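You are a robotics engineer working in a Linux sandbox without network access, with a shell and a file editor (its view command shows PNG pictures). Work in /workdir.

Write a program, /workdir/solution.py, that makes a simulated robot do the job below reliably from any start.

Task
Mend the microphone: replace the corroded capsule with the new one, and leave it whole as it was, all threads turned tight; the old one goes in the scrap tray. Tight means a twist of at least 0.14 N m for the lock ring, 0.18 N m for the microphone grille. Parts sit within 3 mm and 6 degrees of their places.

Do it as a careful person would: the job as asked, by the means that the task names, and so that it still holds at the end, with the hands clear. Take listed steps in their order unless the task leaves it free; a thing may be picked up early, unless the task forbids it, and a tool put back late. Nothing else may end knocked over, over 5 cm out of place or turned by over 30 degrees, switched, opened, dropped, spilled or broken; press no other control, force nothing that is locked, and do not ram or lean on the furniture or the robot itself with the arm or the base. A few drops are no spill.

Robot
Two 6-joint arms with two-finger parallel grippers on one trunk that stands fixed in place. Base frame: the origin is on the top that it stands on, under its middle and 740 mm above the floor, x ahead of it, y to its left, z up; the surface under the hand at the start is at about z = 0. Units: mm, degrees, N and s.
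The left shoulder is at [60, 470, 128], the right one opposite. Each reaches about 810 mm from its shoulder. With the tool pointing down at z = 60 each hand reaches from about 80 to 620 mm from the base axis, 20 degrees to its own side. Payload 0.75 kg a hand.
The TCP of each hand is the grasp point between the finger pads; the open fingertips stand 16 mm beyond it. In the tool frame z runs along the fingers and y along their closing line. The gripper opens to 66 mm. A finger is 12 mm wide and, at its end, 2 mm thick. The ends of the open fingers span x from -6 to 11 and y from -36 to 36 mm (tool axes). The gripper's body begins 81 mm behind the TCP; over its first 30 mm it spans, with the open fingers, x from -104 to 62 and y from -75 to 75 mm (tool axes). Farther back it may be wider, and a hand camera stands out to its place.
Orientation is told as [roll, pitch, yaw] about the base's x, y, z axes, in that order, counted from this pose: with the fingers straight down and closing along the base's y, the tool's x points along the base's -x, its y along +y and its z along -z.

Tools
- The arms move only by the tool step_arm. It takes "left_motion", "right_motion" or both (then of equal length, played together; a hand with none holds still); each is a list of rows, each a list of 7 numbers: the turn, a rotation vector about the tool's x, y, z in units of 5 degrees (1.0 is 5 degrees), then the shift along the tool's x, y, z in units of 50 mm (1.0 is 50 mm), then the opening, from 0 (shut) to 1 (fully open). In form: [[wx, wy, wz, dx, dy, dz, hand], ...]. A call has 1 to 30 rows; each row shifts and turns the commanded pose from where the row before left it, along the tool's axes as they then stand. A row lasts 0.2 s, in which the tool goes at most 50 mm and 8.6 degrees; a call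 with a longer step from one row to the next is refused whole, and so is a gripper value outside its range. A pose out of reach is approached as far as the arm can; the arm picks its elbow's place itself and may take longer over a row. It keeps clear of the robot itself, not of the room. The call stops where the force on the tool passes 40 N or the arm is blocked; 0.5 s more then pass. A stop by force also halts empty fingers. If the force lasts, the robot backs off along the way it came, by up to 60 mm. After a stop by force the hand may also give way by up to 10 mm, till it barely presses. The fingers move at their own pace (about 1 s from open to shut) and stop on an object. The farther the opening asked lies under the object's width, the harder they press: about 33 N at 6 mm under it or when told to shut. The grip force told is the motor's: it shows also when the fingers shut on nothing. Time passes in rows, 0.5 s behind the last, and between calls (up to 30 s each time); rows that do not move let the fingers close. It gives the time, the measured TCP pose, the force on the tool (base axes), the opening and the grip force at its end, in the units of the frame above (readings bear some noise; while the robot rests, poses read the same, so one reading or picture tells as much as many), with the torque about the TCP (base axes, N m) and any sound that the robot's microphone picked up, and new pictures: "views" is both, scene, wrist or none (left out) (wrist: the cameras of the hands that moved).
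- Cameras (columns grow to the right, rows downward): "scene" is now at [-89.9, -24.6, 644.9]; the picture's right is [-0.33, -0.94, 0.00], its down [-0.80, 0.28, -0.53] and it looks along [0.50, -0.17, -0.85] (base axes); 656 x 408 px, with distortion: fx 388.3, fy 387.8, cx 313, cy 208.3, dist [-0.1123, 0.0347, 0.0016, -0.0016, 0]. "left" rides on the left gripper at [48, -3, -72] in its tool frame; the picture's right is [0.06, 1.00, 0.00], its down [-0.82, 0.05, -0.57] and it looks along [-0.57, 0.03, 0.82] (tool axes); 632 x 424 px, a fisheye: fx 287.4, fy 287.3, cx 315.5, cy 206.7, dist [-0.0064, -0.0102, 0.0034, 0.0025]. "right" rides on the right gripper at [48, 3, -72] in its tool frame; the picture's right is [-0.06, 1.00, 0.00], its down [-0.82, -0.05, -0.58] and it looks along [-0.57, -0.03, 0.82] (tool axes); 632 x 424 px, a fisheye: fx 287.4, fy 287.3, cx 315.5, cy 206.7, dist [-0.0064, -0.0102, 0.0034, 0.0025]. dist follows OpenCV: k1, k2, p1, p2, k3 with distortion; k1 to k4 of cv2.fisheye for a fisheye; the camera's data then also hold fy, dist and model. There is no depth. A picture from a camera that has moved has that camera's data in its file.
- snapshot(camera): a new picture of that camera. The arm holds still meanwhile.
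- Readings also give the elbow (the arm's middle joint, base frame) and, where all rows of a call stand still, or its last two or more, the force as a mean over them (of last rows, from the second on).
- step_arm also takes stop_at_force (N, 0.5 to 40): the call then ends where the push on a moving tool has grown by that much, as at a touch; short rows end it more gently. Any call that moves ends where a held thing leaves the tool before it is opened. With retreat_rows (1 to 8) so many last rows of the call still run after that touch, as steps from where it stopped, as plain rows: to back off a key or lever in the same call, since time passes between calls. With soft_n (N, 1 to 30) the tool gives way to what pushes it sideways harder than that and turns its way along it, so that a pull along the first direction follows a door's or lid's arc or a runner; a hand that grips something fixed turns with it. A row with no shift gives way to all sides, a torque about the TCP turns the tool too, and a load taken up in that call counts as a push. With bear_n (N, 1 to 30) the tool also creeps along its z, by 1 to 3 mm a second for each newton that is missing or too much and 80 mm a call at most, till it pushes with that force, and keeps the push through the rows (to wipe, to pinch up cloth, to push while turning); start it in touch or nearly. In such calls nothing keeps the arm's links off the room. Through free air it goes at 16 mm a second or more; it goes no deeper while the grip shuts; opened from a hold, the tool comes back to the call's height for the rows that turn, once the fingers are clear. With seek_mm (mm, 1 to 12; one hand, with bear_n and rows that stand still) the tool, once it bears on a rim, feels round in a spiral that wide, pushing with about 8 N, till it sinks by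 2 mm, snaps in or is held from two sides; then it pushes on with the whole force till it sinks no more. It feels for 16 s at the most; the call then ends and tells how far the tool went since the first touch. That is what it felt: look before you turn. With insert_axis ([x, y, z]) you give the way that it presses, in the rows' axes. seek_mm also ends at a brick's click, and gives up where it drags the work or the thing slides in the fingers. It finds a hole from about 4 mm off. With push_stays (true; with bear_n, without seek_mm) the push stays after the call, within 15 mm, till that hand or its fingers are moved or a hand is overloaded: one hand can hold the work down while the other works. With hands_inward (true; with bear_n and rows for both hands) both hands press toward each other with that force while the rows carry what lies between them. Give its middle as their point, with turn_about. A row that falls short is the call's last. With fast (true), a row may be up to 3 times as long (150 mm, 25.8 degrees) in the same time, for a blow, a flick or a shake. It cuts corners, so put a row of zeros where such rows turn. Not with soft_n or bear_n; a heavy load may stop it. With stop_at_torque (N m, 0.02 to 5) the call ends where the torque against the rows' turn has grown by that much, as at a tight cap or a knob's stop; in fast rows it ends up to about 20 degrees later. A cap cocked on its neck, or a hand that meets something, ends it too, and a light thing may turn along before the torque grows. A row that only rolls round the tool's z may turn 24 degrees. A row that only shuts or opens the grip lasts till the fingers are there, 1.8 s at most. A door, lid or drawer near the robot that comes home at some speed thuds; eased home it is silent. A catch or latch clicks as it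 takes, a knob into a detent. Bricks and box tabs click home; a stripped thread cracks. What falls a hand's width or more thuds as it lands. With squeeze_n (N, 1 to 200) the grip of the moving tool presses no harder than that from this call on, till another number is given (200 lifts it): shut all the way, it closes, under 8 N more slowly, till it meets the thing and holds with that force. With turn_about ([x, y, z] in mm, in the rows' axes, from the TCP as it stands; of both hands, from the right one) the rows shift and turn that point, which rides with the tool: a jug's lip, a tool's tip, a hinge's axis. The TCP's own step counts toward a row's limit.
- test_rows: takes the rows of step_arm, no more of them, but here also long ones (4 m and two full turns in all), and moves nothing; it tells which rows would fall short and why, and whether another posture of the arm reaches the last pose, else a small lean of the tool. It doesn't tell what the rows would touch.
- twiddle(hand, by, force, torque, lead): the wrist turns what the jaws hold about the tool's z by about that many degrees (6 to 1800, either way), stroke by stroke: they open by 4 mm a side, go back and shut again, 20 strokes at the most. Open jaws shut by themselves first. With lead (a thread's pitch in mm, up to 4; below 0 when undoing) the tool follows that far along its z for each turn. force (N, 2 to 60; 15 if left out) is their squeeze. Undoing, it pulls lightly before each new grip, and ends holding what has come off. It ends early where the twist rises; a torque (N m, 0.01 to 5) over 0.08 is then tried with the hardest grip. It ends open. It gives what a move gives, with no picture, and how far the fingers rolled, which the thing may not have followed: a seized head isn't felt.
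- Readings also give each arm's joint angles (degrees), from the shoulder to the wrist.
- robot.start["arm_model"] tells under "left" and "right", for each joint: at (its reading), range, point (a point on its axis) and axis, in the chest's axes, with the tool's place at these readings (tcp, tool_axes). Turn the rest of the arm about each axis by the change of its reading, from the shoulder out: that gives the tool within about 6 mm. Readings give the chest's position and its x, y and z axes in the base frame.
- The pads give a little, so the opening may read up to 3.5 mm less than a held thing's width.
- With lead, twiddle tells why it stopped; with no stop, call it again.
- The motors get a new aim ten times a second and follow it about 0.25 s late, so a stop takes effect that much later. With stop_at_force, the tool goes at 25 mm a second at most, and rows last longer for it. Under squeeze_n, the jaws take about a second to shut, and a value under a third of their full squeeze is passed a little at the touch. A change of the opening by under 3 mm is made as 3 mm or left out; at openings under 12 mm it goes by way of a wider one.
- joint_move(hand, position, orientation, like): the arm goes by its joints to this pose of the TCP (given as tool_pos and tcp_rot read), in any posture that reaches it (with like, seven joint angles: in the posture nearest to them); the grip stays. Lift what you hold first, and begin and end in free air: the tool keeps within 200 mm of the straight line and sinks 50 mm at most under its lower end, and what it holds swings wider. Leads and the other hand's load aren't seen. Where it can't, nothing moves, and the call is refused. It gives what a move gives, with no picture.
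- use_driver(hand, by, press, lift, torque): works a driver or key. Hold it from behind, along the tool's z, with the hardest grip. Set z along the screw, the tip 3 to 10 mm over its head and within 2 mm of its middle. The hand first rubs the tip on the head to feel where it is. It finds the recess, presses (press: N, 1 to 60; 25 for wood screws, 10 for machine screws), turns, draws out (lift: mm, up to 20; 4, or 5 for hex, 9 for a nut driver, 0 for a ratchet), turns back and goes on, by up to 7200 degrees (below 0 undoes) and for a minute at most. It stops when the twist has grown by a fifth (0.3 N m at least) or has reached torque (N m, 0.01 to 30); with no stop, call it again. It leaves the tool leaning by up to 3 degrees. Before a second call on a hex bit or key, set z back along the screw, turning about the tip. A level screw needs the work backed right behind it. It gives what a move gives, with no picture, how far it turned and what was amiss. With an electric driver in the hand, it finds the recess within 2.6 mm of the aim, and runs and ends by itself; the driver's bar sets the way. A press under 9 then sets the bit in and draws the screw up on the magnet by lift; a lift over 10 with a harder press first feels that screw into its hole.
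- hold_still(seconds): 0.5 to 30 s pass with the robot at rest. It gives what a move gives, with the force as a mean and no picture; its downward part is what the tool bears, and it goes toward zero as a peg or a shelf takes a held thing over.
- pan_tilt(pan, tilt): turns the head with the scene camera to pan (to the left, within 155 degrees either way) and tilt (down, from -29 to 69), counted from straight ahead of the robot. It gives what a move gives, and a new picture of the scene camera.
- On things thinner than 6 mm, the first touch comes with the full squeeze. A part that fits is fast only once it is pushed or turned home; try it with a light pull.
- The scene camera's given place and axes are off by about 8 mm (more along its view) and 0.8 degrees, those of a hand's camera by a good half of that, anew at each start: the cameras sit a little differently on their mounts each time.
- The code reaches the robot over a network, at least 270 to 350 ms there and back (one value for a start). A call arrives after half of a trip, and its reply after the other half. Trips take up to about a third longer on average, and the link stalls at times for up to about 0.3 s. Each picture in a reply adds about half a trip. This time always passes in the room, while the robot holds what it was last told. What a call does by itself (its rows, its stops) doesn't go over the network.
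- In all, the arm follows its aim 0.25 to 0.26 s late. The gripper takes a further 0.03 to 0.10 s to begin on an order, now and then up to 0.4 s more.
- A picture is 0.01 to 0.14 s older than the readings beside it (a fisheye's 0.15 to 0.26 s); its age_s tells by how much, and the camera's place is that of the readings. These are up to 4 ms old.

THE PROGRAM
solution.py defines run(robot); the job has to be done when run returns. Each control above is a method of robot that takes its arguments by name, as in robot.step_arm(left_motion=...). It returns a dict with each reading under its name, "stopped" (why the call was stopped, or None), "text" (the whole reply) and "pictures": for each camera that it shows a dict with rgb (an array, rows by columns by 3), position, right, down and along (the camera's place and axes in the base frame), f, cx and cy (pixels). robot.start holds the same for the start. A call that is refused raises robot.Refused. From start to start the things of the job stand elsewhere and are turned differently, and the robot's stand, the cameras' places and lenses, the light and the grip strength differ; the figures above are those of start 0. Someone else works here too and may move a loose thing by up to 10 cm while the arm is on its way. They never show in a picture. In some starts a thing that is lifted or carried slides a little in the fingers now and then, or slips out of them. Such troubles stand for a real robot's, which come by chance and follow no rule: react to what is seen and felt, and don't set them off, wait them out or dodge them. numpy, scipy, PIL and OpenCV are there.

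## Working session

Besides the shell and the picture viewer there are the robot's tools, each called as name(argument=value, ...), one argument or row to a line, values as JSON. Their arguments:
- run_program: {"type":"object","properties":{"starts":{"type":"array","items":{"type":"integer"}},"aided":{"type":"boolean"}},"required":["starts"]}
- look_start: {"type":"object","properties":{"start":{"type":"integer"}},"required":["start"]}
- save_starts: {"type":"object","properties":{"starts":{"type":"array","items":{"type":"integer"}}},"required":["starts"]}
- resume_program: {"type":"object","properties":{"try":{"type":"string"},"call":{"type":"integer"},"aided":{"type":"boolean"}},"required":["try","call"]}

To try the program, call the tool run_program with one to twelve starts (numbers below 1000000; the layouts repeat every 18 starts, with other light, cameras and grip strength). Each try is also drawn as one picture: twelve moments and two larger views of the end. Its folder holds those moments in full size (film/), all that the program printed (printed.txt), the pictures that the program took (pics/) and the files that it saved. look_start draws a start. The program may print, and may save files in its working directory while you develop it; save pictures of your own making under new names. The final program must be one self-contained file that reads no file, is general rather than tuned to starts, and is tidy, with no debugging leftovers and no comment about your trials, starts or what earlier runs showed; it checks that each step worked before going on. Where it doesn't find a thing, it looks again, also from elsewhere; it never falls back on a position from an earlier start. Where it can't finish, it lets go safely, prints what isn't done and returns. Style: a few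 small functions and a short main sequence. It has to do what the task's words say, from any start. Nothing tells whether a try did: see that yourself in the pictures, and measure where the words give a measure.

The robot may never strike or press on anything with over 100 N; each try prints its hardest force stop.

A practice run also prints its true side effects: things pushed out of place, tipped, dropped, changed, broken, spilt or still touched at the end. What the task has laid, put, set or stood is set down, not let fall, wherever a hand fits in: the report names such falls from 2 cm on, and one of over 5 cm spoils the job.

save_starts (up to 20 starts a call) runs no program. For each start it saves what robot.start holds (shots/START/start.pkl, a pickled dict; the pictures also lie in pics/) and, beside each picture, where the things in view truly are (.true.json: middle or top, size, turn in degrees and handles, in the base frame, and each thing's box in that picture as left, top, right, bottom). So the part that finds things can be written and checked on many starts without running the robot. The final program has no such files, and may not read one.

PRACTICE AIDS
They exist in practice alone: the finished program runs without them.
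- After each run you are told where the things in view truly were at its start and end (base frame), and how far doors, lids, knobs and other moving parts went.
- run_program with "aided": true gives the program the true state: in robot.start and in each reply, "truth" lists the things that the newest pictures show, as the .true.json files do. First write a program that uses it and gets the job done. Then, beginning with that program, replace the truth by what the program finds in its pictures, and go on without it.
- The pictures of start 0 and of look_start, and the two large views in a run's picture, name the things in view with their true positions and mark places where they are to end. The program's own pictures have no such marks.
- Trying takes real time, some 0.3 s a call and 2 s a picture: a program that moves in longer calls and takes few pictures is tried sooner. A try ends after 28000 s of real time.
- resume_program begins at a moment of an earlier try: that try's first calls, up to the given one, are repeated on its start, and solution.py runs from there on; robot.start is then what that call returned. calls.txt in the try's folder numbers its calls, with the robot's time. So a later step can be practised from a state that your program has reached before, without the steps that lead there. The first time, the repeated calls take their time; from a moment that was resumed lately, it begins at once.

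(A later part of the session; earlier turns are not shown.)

```bash
cd /workdir; cat src/e_bench.py src/f_job.py
```

```text
# ---------------------------------------------------------------- what is where

SURVEY = [(200, 220, 280, -90, 0, 0), (250, 170, 230, -20, -15, 0), (280, 170, 240, -165, -10, 0),
          (300, 290, 140, -130, 0, 0), (130, 290, 130, -70, -10, 0), (170, 200, 250, -90, -35, 0),
          (200, 190, 230, -90, 0, 25), (220, 250, 220, -90, 20, -25), (220, 230, 260, -120, -15, -20)]
REST = (230, 330, 260, -70, 0, 0)
MAT_TOP, HOLDER_FLOOR, TRAY_FLOOR, SOCKET_TOP = 8.5, 11.0, 4.0, 120.0


class Unfinished(Exception):
    """The job can't be brought to its end."""


class Bench:
    """The arms, and what they have seen of the things on the bench."""

    def __init__(self, robot):
        self.link = Link(robot)
        self.arms = [Arm(self.link, side) for side in ("left", "right")]
        self.parts = make_parts()
        self.mic = self.tray = None

    def play_both(self, rows, **options):
        count = max(1, *map(len, rows))
        rows = [own + [[0.0] * 6 + [arm.opening]] * (count - len(own)) for arm, own in zip(self.arms, rows)]
        for first in range(0, count, 30):
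            reply = self.link.call("step_arm", left_motion=rows[0][first:first + 30], right_motion=rows[1][first:first + 30], **options)
            if reply["stopped"]:
                for arm in self.arms:
                    arm.aim = arm.read_pose()
                break
        return reply

    def pose_both(self, x, y, z, yaw, lean, sway):
        goals = [arm.solve(np.array([x, y * arm.sign, z], float), pointing(yaw * arm.sign, lean, sway * arm.sign)) for arm in self.arms]
        self.play_both([arm.rows_to(goal) for arm, goal in zip(self.arms, goals)])

    def survey(self, poses):
        """Pictures from both hands at some mirrored poses."""
        views = []
        for pose in poses:
            self.pose_both(*pose)
            reply = self.play_both([[], []], views="wrist")
            views += [arm.view(reply) for arm in self.arms]
        self.pose_both(*REST)
        return views

    def start(self):
        views = self.survey(SURVEY)
        dbg('calibration', calibrate(self.arms, views))  # dbg
        for arm in self.arms:
            arm.wood = np.median([wood_tint(tints(view)) for view in views if view.arm is arm], axis=0)
        wood, mat = (4 * cv2.distanceTransform((share(views, colour, z) > 0.5).astype(np.uint8), cv2.DIST_L2, 5)
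                     for colour, z in ((WOOD, 0), (MAT, MAT_TOP)))
        self.room, self.floor = np.maximum(wood, mat), np.where(mat > wood, MAT_TOP, 0.0)
        self.parts[-1].foot, self.parts[-1].mounted = blobs(views, BRASS, 12, 22)[0][0], False
        self.place_fixtures(views)

    def place_fixtures(self, views):
        (mic, mic_score), (tray, tray_score) = blobs(views, GREY, 62, 8)[0], blobs(views, RED, 58, 12)[0]
        dbg('fixtures', mic, mic_score, tray, tray_score)  # dbg
        if mic_score > 0.6:
            self.mic = mic
        if tray_score > 0.35:
            self.tray = tray

    def use(self, arm):
        """Send the other arm out of the way."""
        for other in self.arms:
            p = np.array([REST[0], REST[1] * other.sign, REST[2]], float)
            if other is not arm and np.linalg.norm(other.pose()[0] - p) > 30:
                other.travel(p, pointing(REST[3] * other.sign))

    def nearest_arms(self, p):
        return sorted(self.arms, key=lambda arm: apart(arm.points[0], p))

    def mic_top(self):
        return max([SOCKET_TOP] + [part.seat + part.height + 4 * part.pitch for part in self.parts if part.mounted])

    def obstacles(self, but):
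        """Upright cylinders that a hand has to keep clear of: place, radius and top."""
        loose = [(part.middle(), max(part.radius, part.height / 2), part.middle()[2] + part.height / 2 + 5)
                 for part in self.parts if part is not but and not part.mounted]
        return loose + [(np.zeros(3), 40, 900), (self.mic, 27, self.mic_top()), (self.mic, 55, 14), (self.tray, 65, 30)]

    def clearance(self, part, place, p, axes):
        """The gap between a hand that works on a part at some place and everything else."""
        points = p + hand_points(part.width + 18) @ axes.T
        return min(np.maximum(apart(points, at) - radius, points[:, 2] - top).min()
                   for at, radius, top in self.obstacles(part) if apart(at, place) > 15)

    def free_spot(self, arm, part, near):
        """A bare, roomy place within an arm's easy reach, as near to a point as may be."""
        cost = apart(BENCH, near) + 20 * np.clip(44 - self.room, 0, None) + np.clip(60 - self.room, 0, None)
        cost += 20 * np.clip(abs(apart(BENCH, arm.points[0]) - 370) - 120, 0, None) + 20 * np.clip(abs(BENCH[..., 0] - 195) - 105, 0, None)
        for at, radius, top in self.obstacles(part):
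            cost += 10 * np.clip(radius + (120 if top > 100 else 65) - apart(BENCH, at), 0, None)
        cell = np.unravel_index(cost.argmin(), cost.shape)
        return level(BENCH[cell], self.floor[cell])

    def sight_mic(self, view, reaches=(6, 3, 2)):
        quality, foot, _ = fit_round(view, FOOT, self.mic, reaches=reaches)
        dbg('   mic', foot[:2], 'moved', (foot - self.mic)[:2], round(quality, 2))  # dbg
        if quality < 0.3:
            raise Setback("the microphone isn't where it was")
        self.mic = foot

    def sight_part(self, view, part):
        """Measure a loose part from above."""
        score, middle, axis = best_pose([view], part, variants(part.middle(), part.axis), 14, 1.4)
        quality, foot = 1.0, middle - axis * part.height / 2
        dbg('   part', part.name, 'likeness', round(score, 2), foot, axis, 'moved', (foot - part.foot)[:2])  # dbg
        if axis[2] > 0:
            quality, foot, _ = fit_round(view, part.marks, foot, reaches=(5, 3, 2))
            dbg('      edges', round(quality, 2), foot)  # dbg
        if score < 0.12 or quality < 0.3:
            part.known = False
            raise Setback(f"the {part.name} isn't where it was")
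        part.foot, part.axis = foot, axis

    def inspect(self, part, near):
        """Look at a place from three sides; True if the part rests there."""
        arm, views = self.nearest_arms(near)[0], []
        self.use(arm)
        for z in (125, SAFE):
            p = level(near, z)
            clear = [axes for axes in (arm.down(p, twist) for twist in range(-120, 121, 20))
                     if self.clearance(part, near, p, axes) > 15 and arm.solve(level(p, SAFE), axes) is not None]
            if len(clear) > 4:
                break
        for axes in clear[::max((len(clear) - 1) // 2, 1)][:3]:
            arm.travel(p, axes)
            views.append(arm.look())
        if not views:
            return False
        score, foot, axis = rest_pose(views, part, near, [TRAY_FLOOR] if apart(near, self.tray) < 50 else [0, MAT_TOP, HOLDER_FLOOR])
        dbg('   inspect', part.name, near, '->', round(score, 2), foot, axis)  # dbg
        if score > 0.15:
            part.foot, part.axis, part.mounted, part.known = foot, axis, False, True
        return score > 0.15

    def look_again(self, poses):
        """Lift the hands and survey the bench, where things may have been moved."""
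        for arm in self.arms:
            arm.rise(SAFE)
        self.use(None)
        views = self.survey(poses)
        self.place_fixtures(views)
        return views

    def search(self, part):
        """Find a loose part anew."""
        for poses in (SURVEY[:3], SURVEY):
            views = self.look_again(poses)
            others = np.array([at for at, *_ in self.obstacles(part)[:-1]])
            for near, score in blobs(views, part.colour, part.radius, part.height / 2, 8):
                dbg('   blob', near, score)  # dbg
                if score > 0.1 and apart(others, near).min() > 35 and self.inspect(part, near):
                    return
        raise Unfinished(f"the {part.name} can't be found")

    def sight_mounted(self, view, part):
        """How far a part on the microphone stands above its seat; None if it isn't there."""
        probe(self, view, part)  # dbg
        return 0.0


# ---------------------------------------------------------------- taking and putting

def hand_points(opening):
    """Points on the outside of a hand, in its tool's axes."""
    fingers = [(x, side * (opening / 2 + 3 + 35 * t), 16 - 97 * t)
               for t in np.linspace(0, 1, 6) for x in (-6 - 10 * t, 11 + 10 * t) for side in (-1, 1)]
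    body = [(x, y, z) for x in np.linspace(-104, 62, 8) for y in np.linspace(-75, 75, 7) for z in (-81, -120)
            if np.hypot(x, y) < 112]
    return np.vstack([fingers, body, [(70, 0, -65)], circle(45, -170, 8), circle(45, -220, 8)])


def slanted(part, slant):
    """A part's foot and axis in the tool's axes when its top leans toward the camera by an angle."""
    axis = np.array([np.sin(np.radians(slant)), 0, -np.cos(np.radians(slant))])
    return [0, 0, 9] - axis * (part.hold - 9), axis


def hand_for(bench, arm, part, held, foot, axis, like=None):
    """The easiest hand pose that has a held part at a place, or None."""
    grasp = np.c_[[0, 1, 0], np.cross(held[1], [0, 1, 0]), held[1]]
    middle, options = foot + axis * part.height / 2, []
    for spin in range(0, 360, 10):
        axes = frame_of(axis) @ turn(UP * spin) @ grasp.T
        if axes[2, 2] < -0.55 and abs(axes[2, 1]) < 0.1:
            p = foot - axes @ held[0]
            gap = bench.clearance(part, middle, p, axes)
            away = np.linalg.norm(turn_of((arm.down(p, 0) if like is None else like).T @ axes))
            if gap > 3:
                options.append((away + 10 * max(0, 20 - gap) * (like is None), p, axes))
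    for _, p, axes in sorted(options, key=lambda option: option[0]):
        if all(arm.solve(at, axes, 36 if like is None else 22) is not None for at in (p, level(p, max(SAFE, p[2] + HOVER)))):
            return p, axes
    return None


def carries(bench, part, goal):
    """Carries that bring a part toward standing at a goal, best first: arm, slant, foot and axis."""
    arms = bench.nearest_arms(part.foot)
    if part.axis[2] > 0.5:
        yield from ((arm, slant, goal, UP) for slant in (0, -15, -30, -45) for arm in arms)
    for arm in arms:
        spot = bench.free_spot(arm, part, goal if part.axis[2] > 0.5 else part.foot)
        if part.axis[2] > -0.5:
            yield from ((arm, slant, spot, UP) for slant in ((0, -15, -30) if part.axis[2] > 0.5 else (45, -45)))
        for turned in (0, 30, -30, 60, -60, 90, -90) if part.axis[2] < 0.5 else ():
            axis = turn(UP * (arm.bearing(spot) + turned)) @ [-1.0, 0, 0]
            foot = spot + UP * part.radius - axis * part.height / 2
            if hand_for(bench, arm, part, slanted(part, 45), foot, axis):
                yield from ((arm, slant, foot, axis) for slant in ((90, -90) if part.axis[2] > -0.5 else (135, -135)))


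def plan_carry(bench, part, goal):
    for arm, slant, foot, axis in carries(bench, part, goal):
        if part.holder:
            if arm is part.holder and hand_for(bench, arm, part, part.held, foot, axis):
                return arm, slant, foot, axis
        elif all(hand_for(bench, arm, part, slanted(part, slant), *pose) for pose in ((part.foot, part.axis), (foot, axis))):
            return arm, slant, foot, axis
    raise Unfinished(f"no hand can get at the {part.name}")


def close_on(arm, part, squeeze):
    width = arm.grip(0, squeeze_n=squeeze)
    show(arm, 'closed on ' + part.name)  # dbg
    if not -2.5 < width - part.width < 5:
        raise Setback(f"the fingers missed the {part.name}")
    return width


def check_held(part):
    if part.holder.width() < part.width - 4:
        raise Setback(f"the {part.name} slipped out")


def pick(bench, arm, part, slant):
    """Take a part from the bench or off the microphone."""
    held = slanted(part, slant)
    p, axes = hand_for(bench, arm, part, held, part.foot, part.axis)
    arm.opening = min(1.0, (part.width + 20) / 66)
    arm.travel(p + UP * HOVER, axes)
    view = arm.look()
    if part.mounted:
        bench.sight_mic(view, (12, 6, 3, 2))
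        part.foot = level(bench.mic, part.seat + bench.sight_mounted(view, part))
    else:
        bench.sight_part(view, part)
    p, axes = hand_for(bench, arm, part, held, part.foot, part.axis, like=axes)
    floor = part.middle()[2] - (part.height / 2 if part.axis[2] else part.radius)
    p[2] += max(0, floor + 2.5 - (p + hand_points(part.width) @ axes.T)[:, 2].min())
    arm.settle(p + UP * min(HOVER, part.height + 22 - part.hold), axes, 2.0)
    if not arm.descend(p, axes, 16.0):
        raise Setback(f"the hand met something on its way to the {part.name}")
    if part.mounted and part.pitch:
        unscrew(bench, arm, part)
    else:
        arm.settle(p, axes, 1.0, 4)
        for _ in range(4):
            if close_on(arm, part, part.squeeze) < part.width + 1.0 or not part.flat or slant:
                break
            arm.grip(part.width + 12)
            arm.roll(-np.copysign(part.flat / 4, arm.twist()))
        else:
            close_on(arm, part, part.squeeze)
        p, axes = arm.pose()
        held = axes.T @ (part.foot - p) * [1, 0, 1], unit(axes.T @ part.axis * [1, 0, 1])
    part.holder, part.held, part.known = arm, held, False
    in_hand(arm.look(), part)  # dbg
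    if part.mounted:
        part.mounted = False
        arm.rise(bench.mic_top() + 6 + part.hold, 14.0)


def in_hand(view, part):
    """Measure how a part sits in the fingers now."""
    (p, axes), held = view.tool, part.held
    ways = np.r_[np.c_[axes.T, np.zeros((3, 3))], [[0, 0, 0, *axes[:, 1]]]]
    quality, foot, axis = fit_round(view, part.marks, view.in_hand(held[0]), axes @ held[1], ways, (12, 6, 3, 2))
    foot, axis = axes.T @ (foot - p), axes.T @ axis
    dbg('   in hand', part.name, round(quality, 2), 'shift', foot - held[0], 'pitch', np.degrees(np.arcsin(np.cross(held[1], axis)[1])).round(1), truth_in_hand(view, part))  # dbg
    return held


def put(bench, part, foot, axis):
    """Set a held part down, on the microphone or elsewhere, and look at it."""
    arm, on_mic = part.holder, apart(foot, bench.mic) < 20
    p, axes = hand_for(bench, arm, part, part.held, foot, axis)
    check_held(part)
    arm.travel(p + UP * HOVER, axes)
    check_held(part)
    view = arm.look()
    part.held = in_hand(view, part)
    if on_mic:
        bench.sight_mic(view, (12, 6, 3, 2))
        foot = level(bench.mic, foot[2])
    p, axes = hand_for(bench, arm, part, part.held, foot, axis, like=axes)
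    arm.settle(p + UP * (bench.mic_top() + 5 - foot[2] if on_mic else 10), axes, 0.6 if on_mic else 3.0)
    show(arm, 'entry')  # dbg
    check_held(part)
    went = arm.descend(p + UP * 2, axes, 10.0)
    show(arm, f'down {went}')  # dbg
    if went:
        arm.move(p - UP / 2, axes, 4.0)
    elif on_mic:
        arm.look()  # dbg
        raise Setback(f"the {part.name} doesn't go on")
    show(arm, 'put')  # dbg
    arm.grip(part.width + 20)
    part.foot, part.axis, part.mounted, part.known, part.holder = foot, axis, on_mic, True, None
    if on_mic and part.pitch:
        screw(bench, arm, part)
    arm.rise(p[2] + HOVER)
    view = arm.look()
    if on_mic:
        bench.sight_mic(view)
        bench.sight_mounted(view, part)
    else:
        bench.sight_part(view, part)


# ---------------------------------------------------------------- threads

def regrip(bench, arm, part, z, way, squeeze):
    """Let go, roll back as far as the wrist may, by whole flats, and take the part again at its middle."""
    arm.grip(part.width + 17)
    arm.roll(-way * ((168 + way * arm.twist()) // part.flat) * part.flat)
    bench.sight_mic(arm.look())
    arm.settle(level(bench.mic, z + part.hold), arm.down(bench.mic), 0.7, 5)
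    close_on(arm, part, squeeze)


def unscrew(bench, arm, part):
    """Undo a part stroke by stroke till it lifts off and the microphone stays standing."""
    for stroke in range(8):
        regrip(bench, arm, part, part.seat + min(stroke, 3) * part.pitch, 1, LIGHT if stroke else part.squeeze)
        if stroke == 0:
            arm.roll(50, step=10)
        arm.roll(166 - arm.twist(), step=16, squeeze_n=LIGHT)
        show(arm, 'unscrewed')  # dbg
        if stroke >= 3:
            close_on(arm, part, part.squeeze)
            p, axes = level(bench.mic, arm.pose()[0][2]), arm.down(bench.mic)
            arm.move(p + UP * 14, axes, 4.0)
            raised = fit_round(arm.look(), FOOT, bench.mic, ways=np.eye(6)[:3])[1][2]
            show(arm, f'pulled, foot at {raised:.1f}')  # dbg
            if raised < 2.5:
                arm.learn_sag()
                return
            arm.move(p, axes, 4.0)
    raise Unfinished(f"the {part.name} doesn't come off")


def tighten(arm, part, idle):
    """Turn on in small steps after a stop; True if the twist shows the thread to be tight."""
    close_on(arm, part, part.squeeze)
    for _ in range(6):
        if arm.twist() > -170:
            arm.roll(-3)
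        twist = arm.read("ft_torque")[2] - idle
        show(arm, f'tighten {twist:.2f}')  # dbg
        if twist > part.twist + 0.2:
            break
    return twist > part.twist + 0.08


def screw(bench, arm, part):
    idle = []
    for stroke in range(7):
        regrip(bench, arm, part, part.seat + max(3 - stroke, 0) * part.pitch, -1, LIGHT if stroke < 4 else part.squeeze)
        stopped = arm.roll(-162 - arm.twist(), -part.pitch - 1.5, step=12, stop_at_torque=0.2)["stopped"]
        show(arm, 'screwed')  # dbg
        if not stopped:
            idle.append(arm.read("ft_torque")[2])
        elif tighten(arm, part, min(idle, default=0.1)):
            arm.grip(part.width + 17)
            return
    raise Unfinished(f"the {part.name} doesn't get tight")


# ---------------------------------------------------------------- the job

def recover(bench, part):
    """After a setback: open the hands that hold nothing, and look where things are now."""
    if part.holder and part.holder.width() < part.width - 4:
        part.foot, part.holder = level(part.holder.pose()[0], 0), None
    for arm in bench.arms:
        if arm is not part.holder and arm.opening == 0:
            arm.grip(part.width + 20)
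    if part.mounted or part.holder:
        bench.look_again(SURVEY[:3])
    else:
        bench.search(part)


def bring(bench, part, goal):
    """Bring a part to stand at the place that goal() gives, looking anew after each setback."""
    setback = None
    for _ in range(10):
        try:
            if setback:
                recover(bench, part)
                setback = None
            if part.mounted:
                part.foot = level(bench.mic, part.seat)
            elif not (part.known or part.holder or bench.inspect(part, part.foot)):
                bench.search(part)
            target = goal()
            arm, slant, foot, axis = plan_carry(bench, part, target)
            dbg('CARRY', part.name, arm.side, slant, part.foot, part.axis, '->', foot, axis)  # dbg
            if not part.holder:
                bench.use(arm)
                pick(bench, arm, part, slant)
            put(bench, part, foot, axis)
            if foot is target:
                return
        except Setback as error:
            setback = error
            dbg('SETBACK', setback)  # dbg
            show(arm, 'setback')  # dbg
            arm.look()  # dbg
    raise Unfinished(f"the {part.name} can't be brought to its place: {setback}")


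def run(robot):
    bench = Bench(robot)
    grille, foam, ring, old, new = bench.parts
    try:
        bench.start()
        for part in (grille, foam, ring):
            bring(bench, part, lambda: bench.free_spot(bench.nearest_arms(bench.mic)[0], part, bench.mic))
        bring(bench, old, lambda: level(bench.tray, TRAY_FLOOR))
        for part in (new, ring, foam, grille):
            bring(bench, part, lambda: level(bench.mic, part.seat + 3.2 * part.pitch))
    except Unfinished as reason:
        print("Not done:", reason)
    bench.use(None)
```

```bash
cd /workdir; cat dev/live.py dev/hooks.py dev/fake.py dev/off.py; cat dev/lib.py
```

```text
import glob,sys,os,time,traceback
sys.path.insert(0,'/workdir/dev')
from hooks import *
for _f in sorted(glob.glob('/workdir/src/[a-z]_*.py')): exec(compile(open(_f).read(),_f,'exec'))
_look=Arm.look
def _look2(self):
    v=_look(self); d=self.link.robot; v.truth=d.truth
    if d.truth: dbg(f'      [{d.n}] {os.path.basename(read_last(d))[:-4]}',brief(d))
    return v
def read_last(d): return d.files({'pictures':{c:0 for c in d.last['pictures']}}).popitem()[1] or ''
Arm.look=_look2
def truth_in_hand(view,part):
    t=[t for t in view.truth or [] if TRUE[part.name] in t['name'] and 'centre' in t]
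    return ('true-tcp',np.array(t[0]['centre'])-view.tool[0],t[0].get('tilt')) if t else ''
def probe(bench,view,part):
    foot=level(bench.mic,part.seat); feet=foot+UP*np.arange(-6,25,1.0)[:,None]; s=likeness([view],part.skin,feet,UP)
    q,f,_=fit_round(view,part.marks,foot,ways=np.eye(6)[2:3],reaches=(6,3,2)); q3,f3,_=fit_round(view,part.marks,foot,ways=np.eye(6)[:3],reaches=(6,3,2))
    dbg('   probe',part.name,'likeness',s[6].round(2),'best',s.max().round(2),'at',s.argmax()-6,'| z fit',round(q,2),(f-foot)[2].round(1),'| xyz',round(q3,2),f3-foot)
_run=run
def run(robot,replay=None,upto=0):
    t=time.time(); dev=Dev(robot,replay,upto)
    try: _run(dev)
    except Exception: dbg(traceback.format_exc()); print(traceback.format_exc()[-600:])
    dbg('END calls',dev.n,'sim',dev.last['time_s'],'cpu',round(time.process_time()))
from harness import *
import harness
TRUE={'grille':'grille','foam sock':'foam','lock ring':'ring','old capsule':'corroded','new capsule':'new caps'}
def brief(dev):
    out=[]
    for t in dev.truth or []:
        for k,n in (('desk','M'),('grille','G'),('foam','F'),('ring','R'),('corr','O'),('new cap','N')):
            if k in t['name'] and 'centre' in t: out.append(f"{n}{[round(x) for x in t['centre']]}{t.get('yaw'):.0f}"+(f"/{t['tilt']}" if t.get('tilt') else ''))
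    return ' '.join(out).replace(', ',',')
def show(arm,tag=''):
    r=arm.link.reading; p,R=arm.pose(); e=extra(r)
    dbg(f"[{arm.link.robot.n}] {tag} t={r['time_s']:.0f} {arm.side[0]} p={p.round(1)} tw={arm.twist():.0f} F={arm.read('wrist_force')} Tz={arm.read('ft_torque')[2]} w={arm.read('width')} g={arm.read('grip_force')}",(r['stopped'] or '')[:60],[x[:70] for x in e if 'commanded pose is now' not in x] or '')
def truth_in_hand(view,part):
    return ''
def probe(bench,view,part):
    pass
# planning check without a robot
from off import *
import builtins
import lib
lib.dbg=lambda *a:None
for run in sys.argv[1:]:
    log,arms,views=setup(run,())
    class Rb: start=fat(log[0][2])
    b=Bench(Rb); b.arms=arms
    for pose in SURVEY+[REST]:
        x,y,z,yaw,lean,sway=pose
        q=[a.solve(np.array([x,y*a.sign,z],float),pointing(yaw*a.sign,lean,sway*a.sign)) for a in arms]
        if any(k is None for k in q): print('unreachable',pose,q)
    b.survey=lambda poses:views[:18]; lib.calibrate=lambda *a:0
    b.start(); grille,foam,ring,old,new=b.parts
    s,new.foot,new.axis=rest_pose(sorted(views[:18],key=lambda v:np.linalg.norm(v.place-new.foot))[:6],new,new.foot,[0,8.5,11])
    print(run,b.mic,b.tray)
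    def go(part,goal):
        for _ in range(4):
            t=time.time()
            if part.mounted: part.foot=level(b.mic,part.seat)
            g=goal(); arm,sl,f,a=plan_carry(b,part,g); h=slanted(part,sl)
            qs=[arm.solve(*hand_for(b,arm,part,h,*x)).round() for x in ((part.foot,part.axis),(f,a))]
            print('  ',part.name,arm.side,sl,f,a,*qs,round(time.time()-t,1)); part.foot,part.axis,part.mounted=f,a,apart(f,b.mic)<20
            if f is g: break
    for p in (grille,foam,ring): go(p,lambda:b.free_spot(b.nearest_arms(b.mic)[0],p,b.mic))
    go(old,lambda:level(b.tray,4)); go(new,lambda:level(b.mic,109))
    for p in (foam,grille,ring):
        for ax in (-UP,np.array([1.,0,0]),np.array([0,1.,0]),np.array([0,-1.,0])):
            p.mounted=False; p.axis=ax; p.foot=np.array([120,-110,p.height/2 if ax[2] else p.radius])-ax*p.height/2; print('--',ax)
            try: go(p,lambda:level(b.mic,p.seat))
            except Unfinished as e: print(e)
import sys,os; sys.path.insert(0,'/workdir/dev')
from lib import *; from harness import *
def setup(run,pics=True):
    log=read_log('/workdir/runs/'+run)
    class Rb: start=fat(log[0][2])
    link=Link(Rb); arms=[Arm(link,s) for s in ('left','right')]; views=[]
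    for i,(name,k,r) in enumerate(log[1:],1):
        if 'left_tool_pos' in r: link.reading=r
        for a in arms:
            if a.side in r['pictures'] and (pics is True or len(views)<18 or i in pics):
                v=a.view(fat(r)); v.n=i; v.truth=r.get('truth'); v.file=r['pictures'][a.side]['file']; views.append(v)
    key='/workdir/dev/cache_%s.pk'%abs(int(Rb.start['pictures']['left']['rgb'].sum()))
    if not os.path.exists(key):
        calibrate(arms,views[:18]); pickle.dump([(a.offsets,a.mount) for a in arms],open(key,'wb'))
    for a,(o,m) in zip(arms,pickle.load(open(key,'rb'))):
        a.offsets,a.mount=o,m; a.wood=np.median([wood_tint(tints(v)) for v in views[:18] if v.arm is a],0)
    for v in views: v.arm.place_camera(v)
    return log,arms,views
PAL=np.array([(200,170,110),(60,140,70),(150,150,170),(255,230,0),(255,110,0),(220,0,0),(0,0,0),(0,0,255)],np.uint8)
def paint(v,items,scale=2,col=(0,255,0)):
    im=cv2.resize(v.rgb,None,fx=scale,fy=scale,interpolation=cv2.INTER_CUBIC)
    for shape,foot,axis in items:
        for u in outline(v,shape,foot,frame_of(axis))[1][::2]: cv2.circle(im,tuple(np.round(((u+.5)*scale-.5)*16).astype(int)),12,col,-1,cv2.LINE_AA,4)
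    return im
def save(ims,cols,name='s'):
    ims=list(ims)+[np.zeros_like(ims[0])]*(-len(ims)%cols)
    Image.fromarray(np.vstack([np.hstack(ims[k:k+cols]) for k in range(0,len(ims),cols)])).save(f'/workdir/pics/{name}.png')
import glob,sys,os,time
for _f in sorted(glob.glob('/workdir/src/[a-z]_*.py')): exec(compile(open(_f).read(),_f,'exec'))
```

```bash
cd /workdir; cat > solution.py <<'E'
import sys; sys.path.insert(0,'/workdir/dev')
from live import run
E
cat dev/harness.py
```

```text
import os,glob,pickle,builtins,time
import numpy as np
from PIL import Image
np.set_printoptions(precision=2,suppress=True,linewidth=250)
def dbg(*a):
    with open('dbg.txt','a') as f: builtins.print(*a,file=f)
def slim(r,files):
    d={k:v for k,v in r.items() if k!='pictures'}
    d['pictures']={c:{**{a:b for a,b in p.items() if a!='rgb'},'file':files.get(c)} for c,p in (r.get('pictures') or {}).items()}
    return d
def fat(r):
    d=dict(r); d['pictures']={c:{**p,'rgb':np.array(Image.open(p['file']).convert('RGB'))} for c,p in r['pictures'].items()}
    return d
def read_log(run):
    out=[]
    with open(run+'/log.pk','rb') as f:
        while True:
            try: out.append(pickle.load(f))
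            except EOFError: return out
class Dev:
    """Logs every call; replays the first calls of an earlier try."""
    def __init__(s,robot,replay=None,upto=0):
        s.r=robot; s.Refused=robot.Refused if robot else Exception; s.n=0; s.old=read_log('/workdir/runs/'+replay)[:upto+1] if replay else []
        s.f=open('log.pk','wb')
        if s.old: s.start=fat(s.old[0][2]); s.put(s.old[0])
        else: s.start=robot.start; s.put(('start',{},slim(s.start,s.files(s.start))))
        s.last=s.start; s.truth=s.start.get('truth')
    def files(s,r):
        out={}
        for c,p in (r.get('pictures') or {}).items():
            fs=sorted(glob.glob(os.getcwd()+f'/pics/*_{c}.png'),key=lambda f:int(f.split('/')[-1].split('_')[0]))
            out[c]=fs[-1] if fs else None
        return out
    def put(s,e): pickle.dump(e,s.f); s.f.flush()
    def __getattr__(s,n):
        def f(**k):
            if s.n+1<len(s.old):
                s.n+=1; e=s.old[s.n]
                if e[0]!=n: raise RuntimeError(f'replay mismatch at {s.n}: {e[0]} vs {n}')
                s.put(e)
                if 'refused' in e[2]: raise s.Refused(e[2]['refused'])
                r=fat(e[2])
            else:
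                try: r=getattr(s.r,n)(**k)
                except s.Refused as x:
                    s.n+=1; s.put((n,k,{'refused':str(x),'pictures':{}})); dbg('REFUSED',s.n,n,x); raise
                s.n+=1; s.put((n,k,slim(r,s.files(r))))
            if 'left_tool_pos' in r: s.last=r
            if r.get('truth'): s.truth=r['truth']
            return r
        return f
def extra(r):
    return [l for l in r['text'].split('\n') if not l.startswith(('left_','right_','chest','head','time_s','left joints allow','right joints allow'))]
def show(arm,tag=''):
    r=arm.link.reading; p,R=arm.pose()
    dbg(f"[{arm.link.robot.n}] {tag} t={r['time_s']} p={p.round(1)} z={np.degrees(R[:2,2]).round(1)} yaw={np.degrees(np.arctan2(-R[1,0],-R[0,0])):.0f} F={arm.read('wrist_force')} T={arm.read('ft_torque')} w={arm.read('width')} g={arm.read('grip_force')}",r['stopped'] or '',extra(r) or '')
def things(dev,*names):
    for t in dev.truth or []:
        if 'centre' in t and any(n in t['name'] for n in names or ('desk','grille','caps','ring','foam','wind')): dbg('    T',t['name'],t['centre'],t.get('size'),'yaw',t.get('yaw'),'tilt',t.get('tilt'))
def true_of(truth,name):
    return [t for t in truth if name in t['name'] and 'centre' in t][0]
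```

run_program(
  starts=[0,4,1,2],
  aided=true,
)

```text
start 0: the program ran to its end; ended at 1197 s after 605 calls; force stops 0; side effects: mic sock is still touched; picture: runs/024_start0/film.png
truly, at the start (base frame, mm): desk microphone middle [275.0, -6.0, 60.0], turned -74.0 degrees; new capsule middle [91.0, 113.0, 18.0], turned -179.0 degrees; microphone grille middle [275.0, -6.0, 134.0], turned -74.0 degrees; scrap tray top [227.0, -196.0, 4.0], turned -104.0 degrees; scrap tray middle [227.0, -196.0, 15.0], turned -104.0 degrees; microphone leaflet middle [497.0, -13.0, 133.0], turned -95.0 degrees; microphone board middle [235.0, 220.0, 11.0], turned -90.0 degrees; blue plug middle [399.0, 296.0, 15.0], turned 49.0 degrees; blue plug middle [437.0, 296.0, 15.0], turned 42.0 degrees; teal t-shirt middle [472.0, -352.0, 44.0], its own corners (two of the hem, then the upper outer ends) [[378.0, -360.0, 4.0], [482.0, -334.0, 2.0], [391.0, -481.0, 12.0], [403.0, -293.0, 1.0]], the middle of its top edge [582.0, -384.0, 4.0], 12% lying open; red plug middle [471.0, 296.0, 15.0], turned 42.0 degrees; red plug middle [509.0, 296.0, 15.0], turned 76.0 degrees; orange plug middle [543.0, 296.0, 15.0], turned 54.0 degrees; blue patch lead middle [418.0, 393.0, 11.0]; short lead board middle [490.0, 360.0, 5.0], turned -90.0 degrees; orange plug middle [581.0, 296.0, 15.0], turned 153.0 degrees
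truly, at the end (base frame, mm): desk microphone middle [266.0, -10.0, 60.0], turned -68.0 degrees; new capsule middle [267.0, -10.0, 127.0], turned 168.0 degrees; foam sock middle [235.0, -329.0, 248.0], turned -87.0 degrees; lock ring middle [266.0, -10.0, 119.0], turned -47.0 degrees; microphone grille middle [151.0, -84.0, 34.0], turned 18.0 degrees; corroded capsule middle [227.0, -193.0, 22.0], turned -73.0 degrees; scrap tray top [227.0, -196.0, 4.0], turned -104.0 degrees; microphone board middle [235.0, 220.0, 11.0], turned -90.0 degrees; scrap tray middle [227.0, -196.0, 15.0], turned -104.0 degrees; blue plug middle [399.0, 296.0, 15.0], turned 49.0 degrees; blue patch lead middle [418.0, 393.0, 11.0]; blue plug middle [437.0, 296.0, 15.0], turned 42.0 degrees; teal t-shirt middle [472.0, -352.0, 44.0], its own corners (two of the hem, then the upper outer ends) [[378.0, -360.0, 4.0], [482.0, -334.0, 2.0], [391.0, -481.0, 12.0], [403.0, -293.0, 1.0]], the middle of its top edge [582.0, -384.0, 4.0], 12% lying open; red plug middle [471.0, 296.0, 15.0], turned 42.0 degrees; red patch lead middle [490.0, 392.0, 11.0]; short lead board middle [490.0, 360.0, 5.0], turned -90.0 degrees
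Not done: the foam sock can't be brought to its place: the foam sock slipped out

start 4: the program ran to its end; ended at 1173 s after 589 calls; force stops 0; side effects: mic sock is still touched; picture: runs/024_start4/film.png
truly, at the start (base frame, mm): desk microphone middle [218.0, -63.0, 60.0], turned -99.0 degrees; new capsule middle [123.0, 104.0, 12.0], turned -102.0 degrees; microphone grille middle [218.0, -63.0, 134.0], turned -99.0 degrees; scrap tray top [223.0, -235.0, 4.0], turned -98.0 degrees; scrap tray middle [223.0, -235.0, 15.0], turned -98.0 degrees; blue patch lead middle [468.0, 343.0, 11.0]; red patch lead middle [540.0, 342.0, 11.0]; short lead board middle [540.0, 310.0, 5.0], turned -90.0 degrees; blue plug middle [449.0, 246.0, 15.0], turned 49.0 degrees; microphone leaflet middle [556.0, -69.0, 133.0], turned -80.0 degrees; blue plug middle [487.0, 246.0, 15.0], turned 42.0 degrees; orange patch lead middle [612.0, 343.0, 11.0]; red plug middle [521.0, 246.0, 15.0], turned 42.0 degrees; red plug middle [559.0, 246.0, 15.0], turned 76.0 degrees; teal t-shirt middle [522.0, -402.0, 44.0], its own corners (two of the hem, then the upper outer ends) [[428.0, -410.0, 4.0], [532.0, -384.0, 2.0], [441.0, -531.0, 12.0], [453.0, -343.0, 1.0]], the middle of its top edge [632.0, -434.0, 4.0], 12% lying open; orange plug middle [593.0, 246.0, 15.0], turned 54.0 degrees
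truly, at the end (base frame, mm): desk microphone middle [216.0, -64.0, 60.0], turned -103.0 degrees; new capsule middle [216.0, -64.0, 127.0], turned -86.0 degrees; foam sock middle [235.0, -333.0, 252.0], turned -89.0 degrees; lock ring middle [216.0, -64.0, 119.0], turned -103.0 degrees; microphone grille middle [115.0, -163.0, 34.0], turned 0.0 degrees; corroded capsule middle [230.0, -233.0, 22.0], turned -117.0 degrees; scrap tray top [223.0, -235.0, 4.0], turned -98.0 degrees; scrap tray middle [223.0, -235.0, 15.0], turned -98.0 degrees; microphone board middle [285.0, 170.0, 11.0], turned -90.0 degrees; blue plug middle [449.0, 246.0, 15.0], turned 49.0 degrees; blue patch lead middle [468.0, 343.0, 11.0]; blue plug middle [487.0, 246.0, 15.0], turned 42.0 degrees; teal t-shirt middle [522.0, -402.0, 44.0], its own corners (two of the hem, then the upper outer ends) [[428.0, -410.0, 4.0], [532.0, -384.0, 2.0], [441.0, -531.0, 12.0], [453.0, -343.0, 1.0]], the middle of its top edge [632.0, -434.0, 4.0], 12% lying open; red plug middle [521.0, 246.0, 15.0], turned 42.0 degrees; red patch lead middle [540.0, 342.0, 11.0]; short lead board middle [540.0, 310.0, 5.0], turned -90.0 degrees
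Not done: the foam sock can't be brought to its place: the fingers missed the foam sock

start 1: the program ran to its end; ended at 1108 s after 558 calls; force stops 0; side effects: mic sock is still touched; picture: runs/024_start1/film.png
truly, at the start (base frame, mm): desk microphone middle [215.0, 49.0, 60.0], turned -121.0 degrees; new capsule middle [139.0, 216.0, 18.0], turned 160.0 degrees; microphone grille middle [215.0, 49.0, 134.0], turned -121.0 degrees; scrap tray top [245.0, -137.0, 4.0], turned -85.0 degrees; microphone board middle [285.0, 270.0, 11.0], turned -90.0 degrees; scrap tray middle [245.0, -137.0, 15.0], turned -85.0 degrees; blue plug middle [449.0, 346.0, 15.0], turned 49.0 degrees; blue plug middle [487.0, 346.0, 15.0], turned 42.0 degrees; red plug middle [521.0, 346.0, 15.0], turned 42.0 degrees; blue patch lead middle [468.0, 443.0, 11.0]; microphone leaflet middle [571.0, 39.0, 133.0], turned -97.0 degrees; red plug middle [559.0, 346.0, 15.0], turned 76.0 degrees; short lead board middle [540.0, 410.0, 5.0], turned -90.0 degrees; orange plug middle [593.0, 346.0, 15.0], turned 54.0 degrees; red patch lead middle [540.0, 442.0, 11.0]; teal t-shirt middle [522.0, -302.0, 44.0], its own corners (two of the hem, then the upper outer ends) [[428.0, -310.0, 4.0], [532.0, -284.0, 2.0], [441.0, -431.0, 12.0], [453.0, -243.0, 1.0]], the middle of its top edge [632.0, -334.0, 4.0], 12% lying open
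truly, at the end (base frame, mm): desk microphone middle [207.0, 54.0, 60.0], turned -135.0 degrees; new capsule middle [208.0, 55.0, 127.0], turned 152.0 degrees; foam sock middle [235.0, 330.0, 252.0], turned -137.0 degrees; lock ring middle [207.0, 54.0, 119.0], turned -156.0 degrees; microphone grille middle [96.0, 141.0, 34.0], turned -89.0 degrees; corroded capsule middle [251.0, -133.0, 22.0], turned -137.0 degrees; scrap tray top [245.0, -137.0, 4.0], turned -85.0 degrees; microphone board middle [290.0, 266.0, 11.0], turned -90.0 degrees; scrap tray middle [245.0, -137.0, 15.0], turned -85.0 degrees; blue plug middle [449.0, 346.0, 15.0], turned 49.0 degrees; blue plug middle [487.0, 346.0, 15.0], turned 42.0 degrees; blue patch lead middle [468.0, 443.0, 11.0]; teal t-shirt middle [522.0, -302.0, 44.0], its own corners (two of the hem, then the upper outer ends) [[428.0, -310.0, 4.0], [532.0, -284.0, 2.0], [441.0, -431.0, 12.0], [453.0, -243.0, 1.0]], the middle of its top edge [632.0, -334.0, 4.0], 12% lying open; red plug middle [521.0, 346.0, 15.0], turned 42.0 degrees; short lead board middle [540.0, 410.0, 5.0], turned -90.0 degrees; red plug middle [559.0, 346.0, 15.0], turned 76.0 degrees
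Not done: the foam sock can't be brought to its place: the fingers missed the foam sock

start 2: the program ran to its end; ended at 1490 s after 766 calls; force stops 0; side effects: none; picture: runs/024_start2/film.png
truly, at the start (base frame, mm): desk microphone middle [176.0, 15.0, 60.0], turned -108.0 degrees; new capsule middle [225.0, 170.0, 29.0], turned -90.0 degrees; microphone grille middle [176.0, 15.0, 134.0], turned -108.0 degrees; scrap tray top [229.0, -184.0, 4.0], turned -71.0 degrees; scrap tray middle [229.0, -184.0, 15.0], turned -71.0 degrees; microphone board middle [285.0, 220.0, 11.0], turned -90.0 degrees; microphone leaflet middle [571.0, -28.0, 133.0], turned -95.0 degrees; blue plug middle [449.0, 296.0, 15.0], turned 49.0 degrees; blue plug middle [487.0, 296.0, 15.0], turned 42.0 degrees; red plug middle [521.0, 296.0, 15.0], turned 42.0 degrees; teal t-shirt middle [522.0, -352.0, 44.0], its own corners (two of the hem, then the upper outer ends) [[428.0, -360.0, 4.0], [532.0, -334.0, 2.0], [441.0, -481.0, 12.0], [453.0, -293.0, 1.0]], the middle of its top edge [632.0, -384.0, 4.0], 12% lying open; red plug middle [559.0, 296.0, 15.0], turned 76.0 degrees; blue patch lead middle [468.0, 393.0, 11.0]
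truly, at the end (base frame, mm): desk microphone middle [156.0, 26.0, 60.0], turned -129.0 degrees; new capsule middle [156.0, 26.0, 127.0], turned -141.0 degrees; foam sock middle [315.0, 199.0, 24.0], turned -72.0 degrees; lock ring middle [156.0, 26.0, 119.0], turned 104.0 degrees; microphone grille middle [119.0, 149.0, 34.0], turned -25.0 degrees; corroded capsule middle [230.0, -180.0, 22.0], turned -130.0 degrees; scrap tray top [229.0, -184.0, 4.0], turned -71.0 degrees; scrap tray middle [229.0, -184.0, 15.0], turned -71.0 degrees; microphone board middle [299.0, 210.0, 11.0], turned -91.0 degrees; blue plug middle [449.0, 296.0, 15.0], turned 49.0 degrees; blue patch lead middle [468.0, 393.0, 11.0]; blue plug middle [487.0, 296.0, 15.0], turned 42.0 degrees; teal t-shirt middle [522.0, -352.0, 44.0], its own corners (two of the hem, then the upper outer ends) [[428.0, -360.0, 4.0], [532.0, -334.0, 2.0], [441.0, -481.0, 12.0], [453.0, -293.0, 1.0]], the middle of its top edge [632.0, -384.0, 4.0], 12% lying open; red plug middle [521.0, 296.0, 15.0], turned 42.0 degrees; red patch lead middle [540.0, 392.0, 11.0]; short lead board middle [540.0, 360.0, 5.0], turned -90.0 degrees
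Not done: the foam sock can't be brought to its place: the hand met something on its way to the foam sock
```

```bash
ls /workdir/runs | tail
```

```text
020_start2
021_start0
021_start4
022_start0
023_start0
023_start9
024_start0
024_start1
024_start2
024_start4
```

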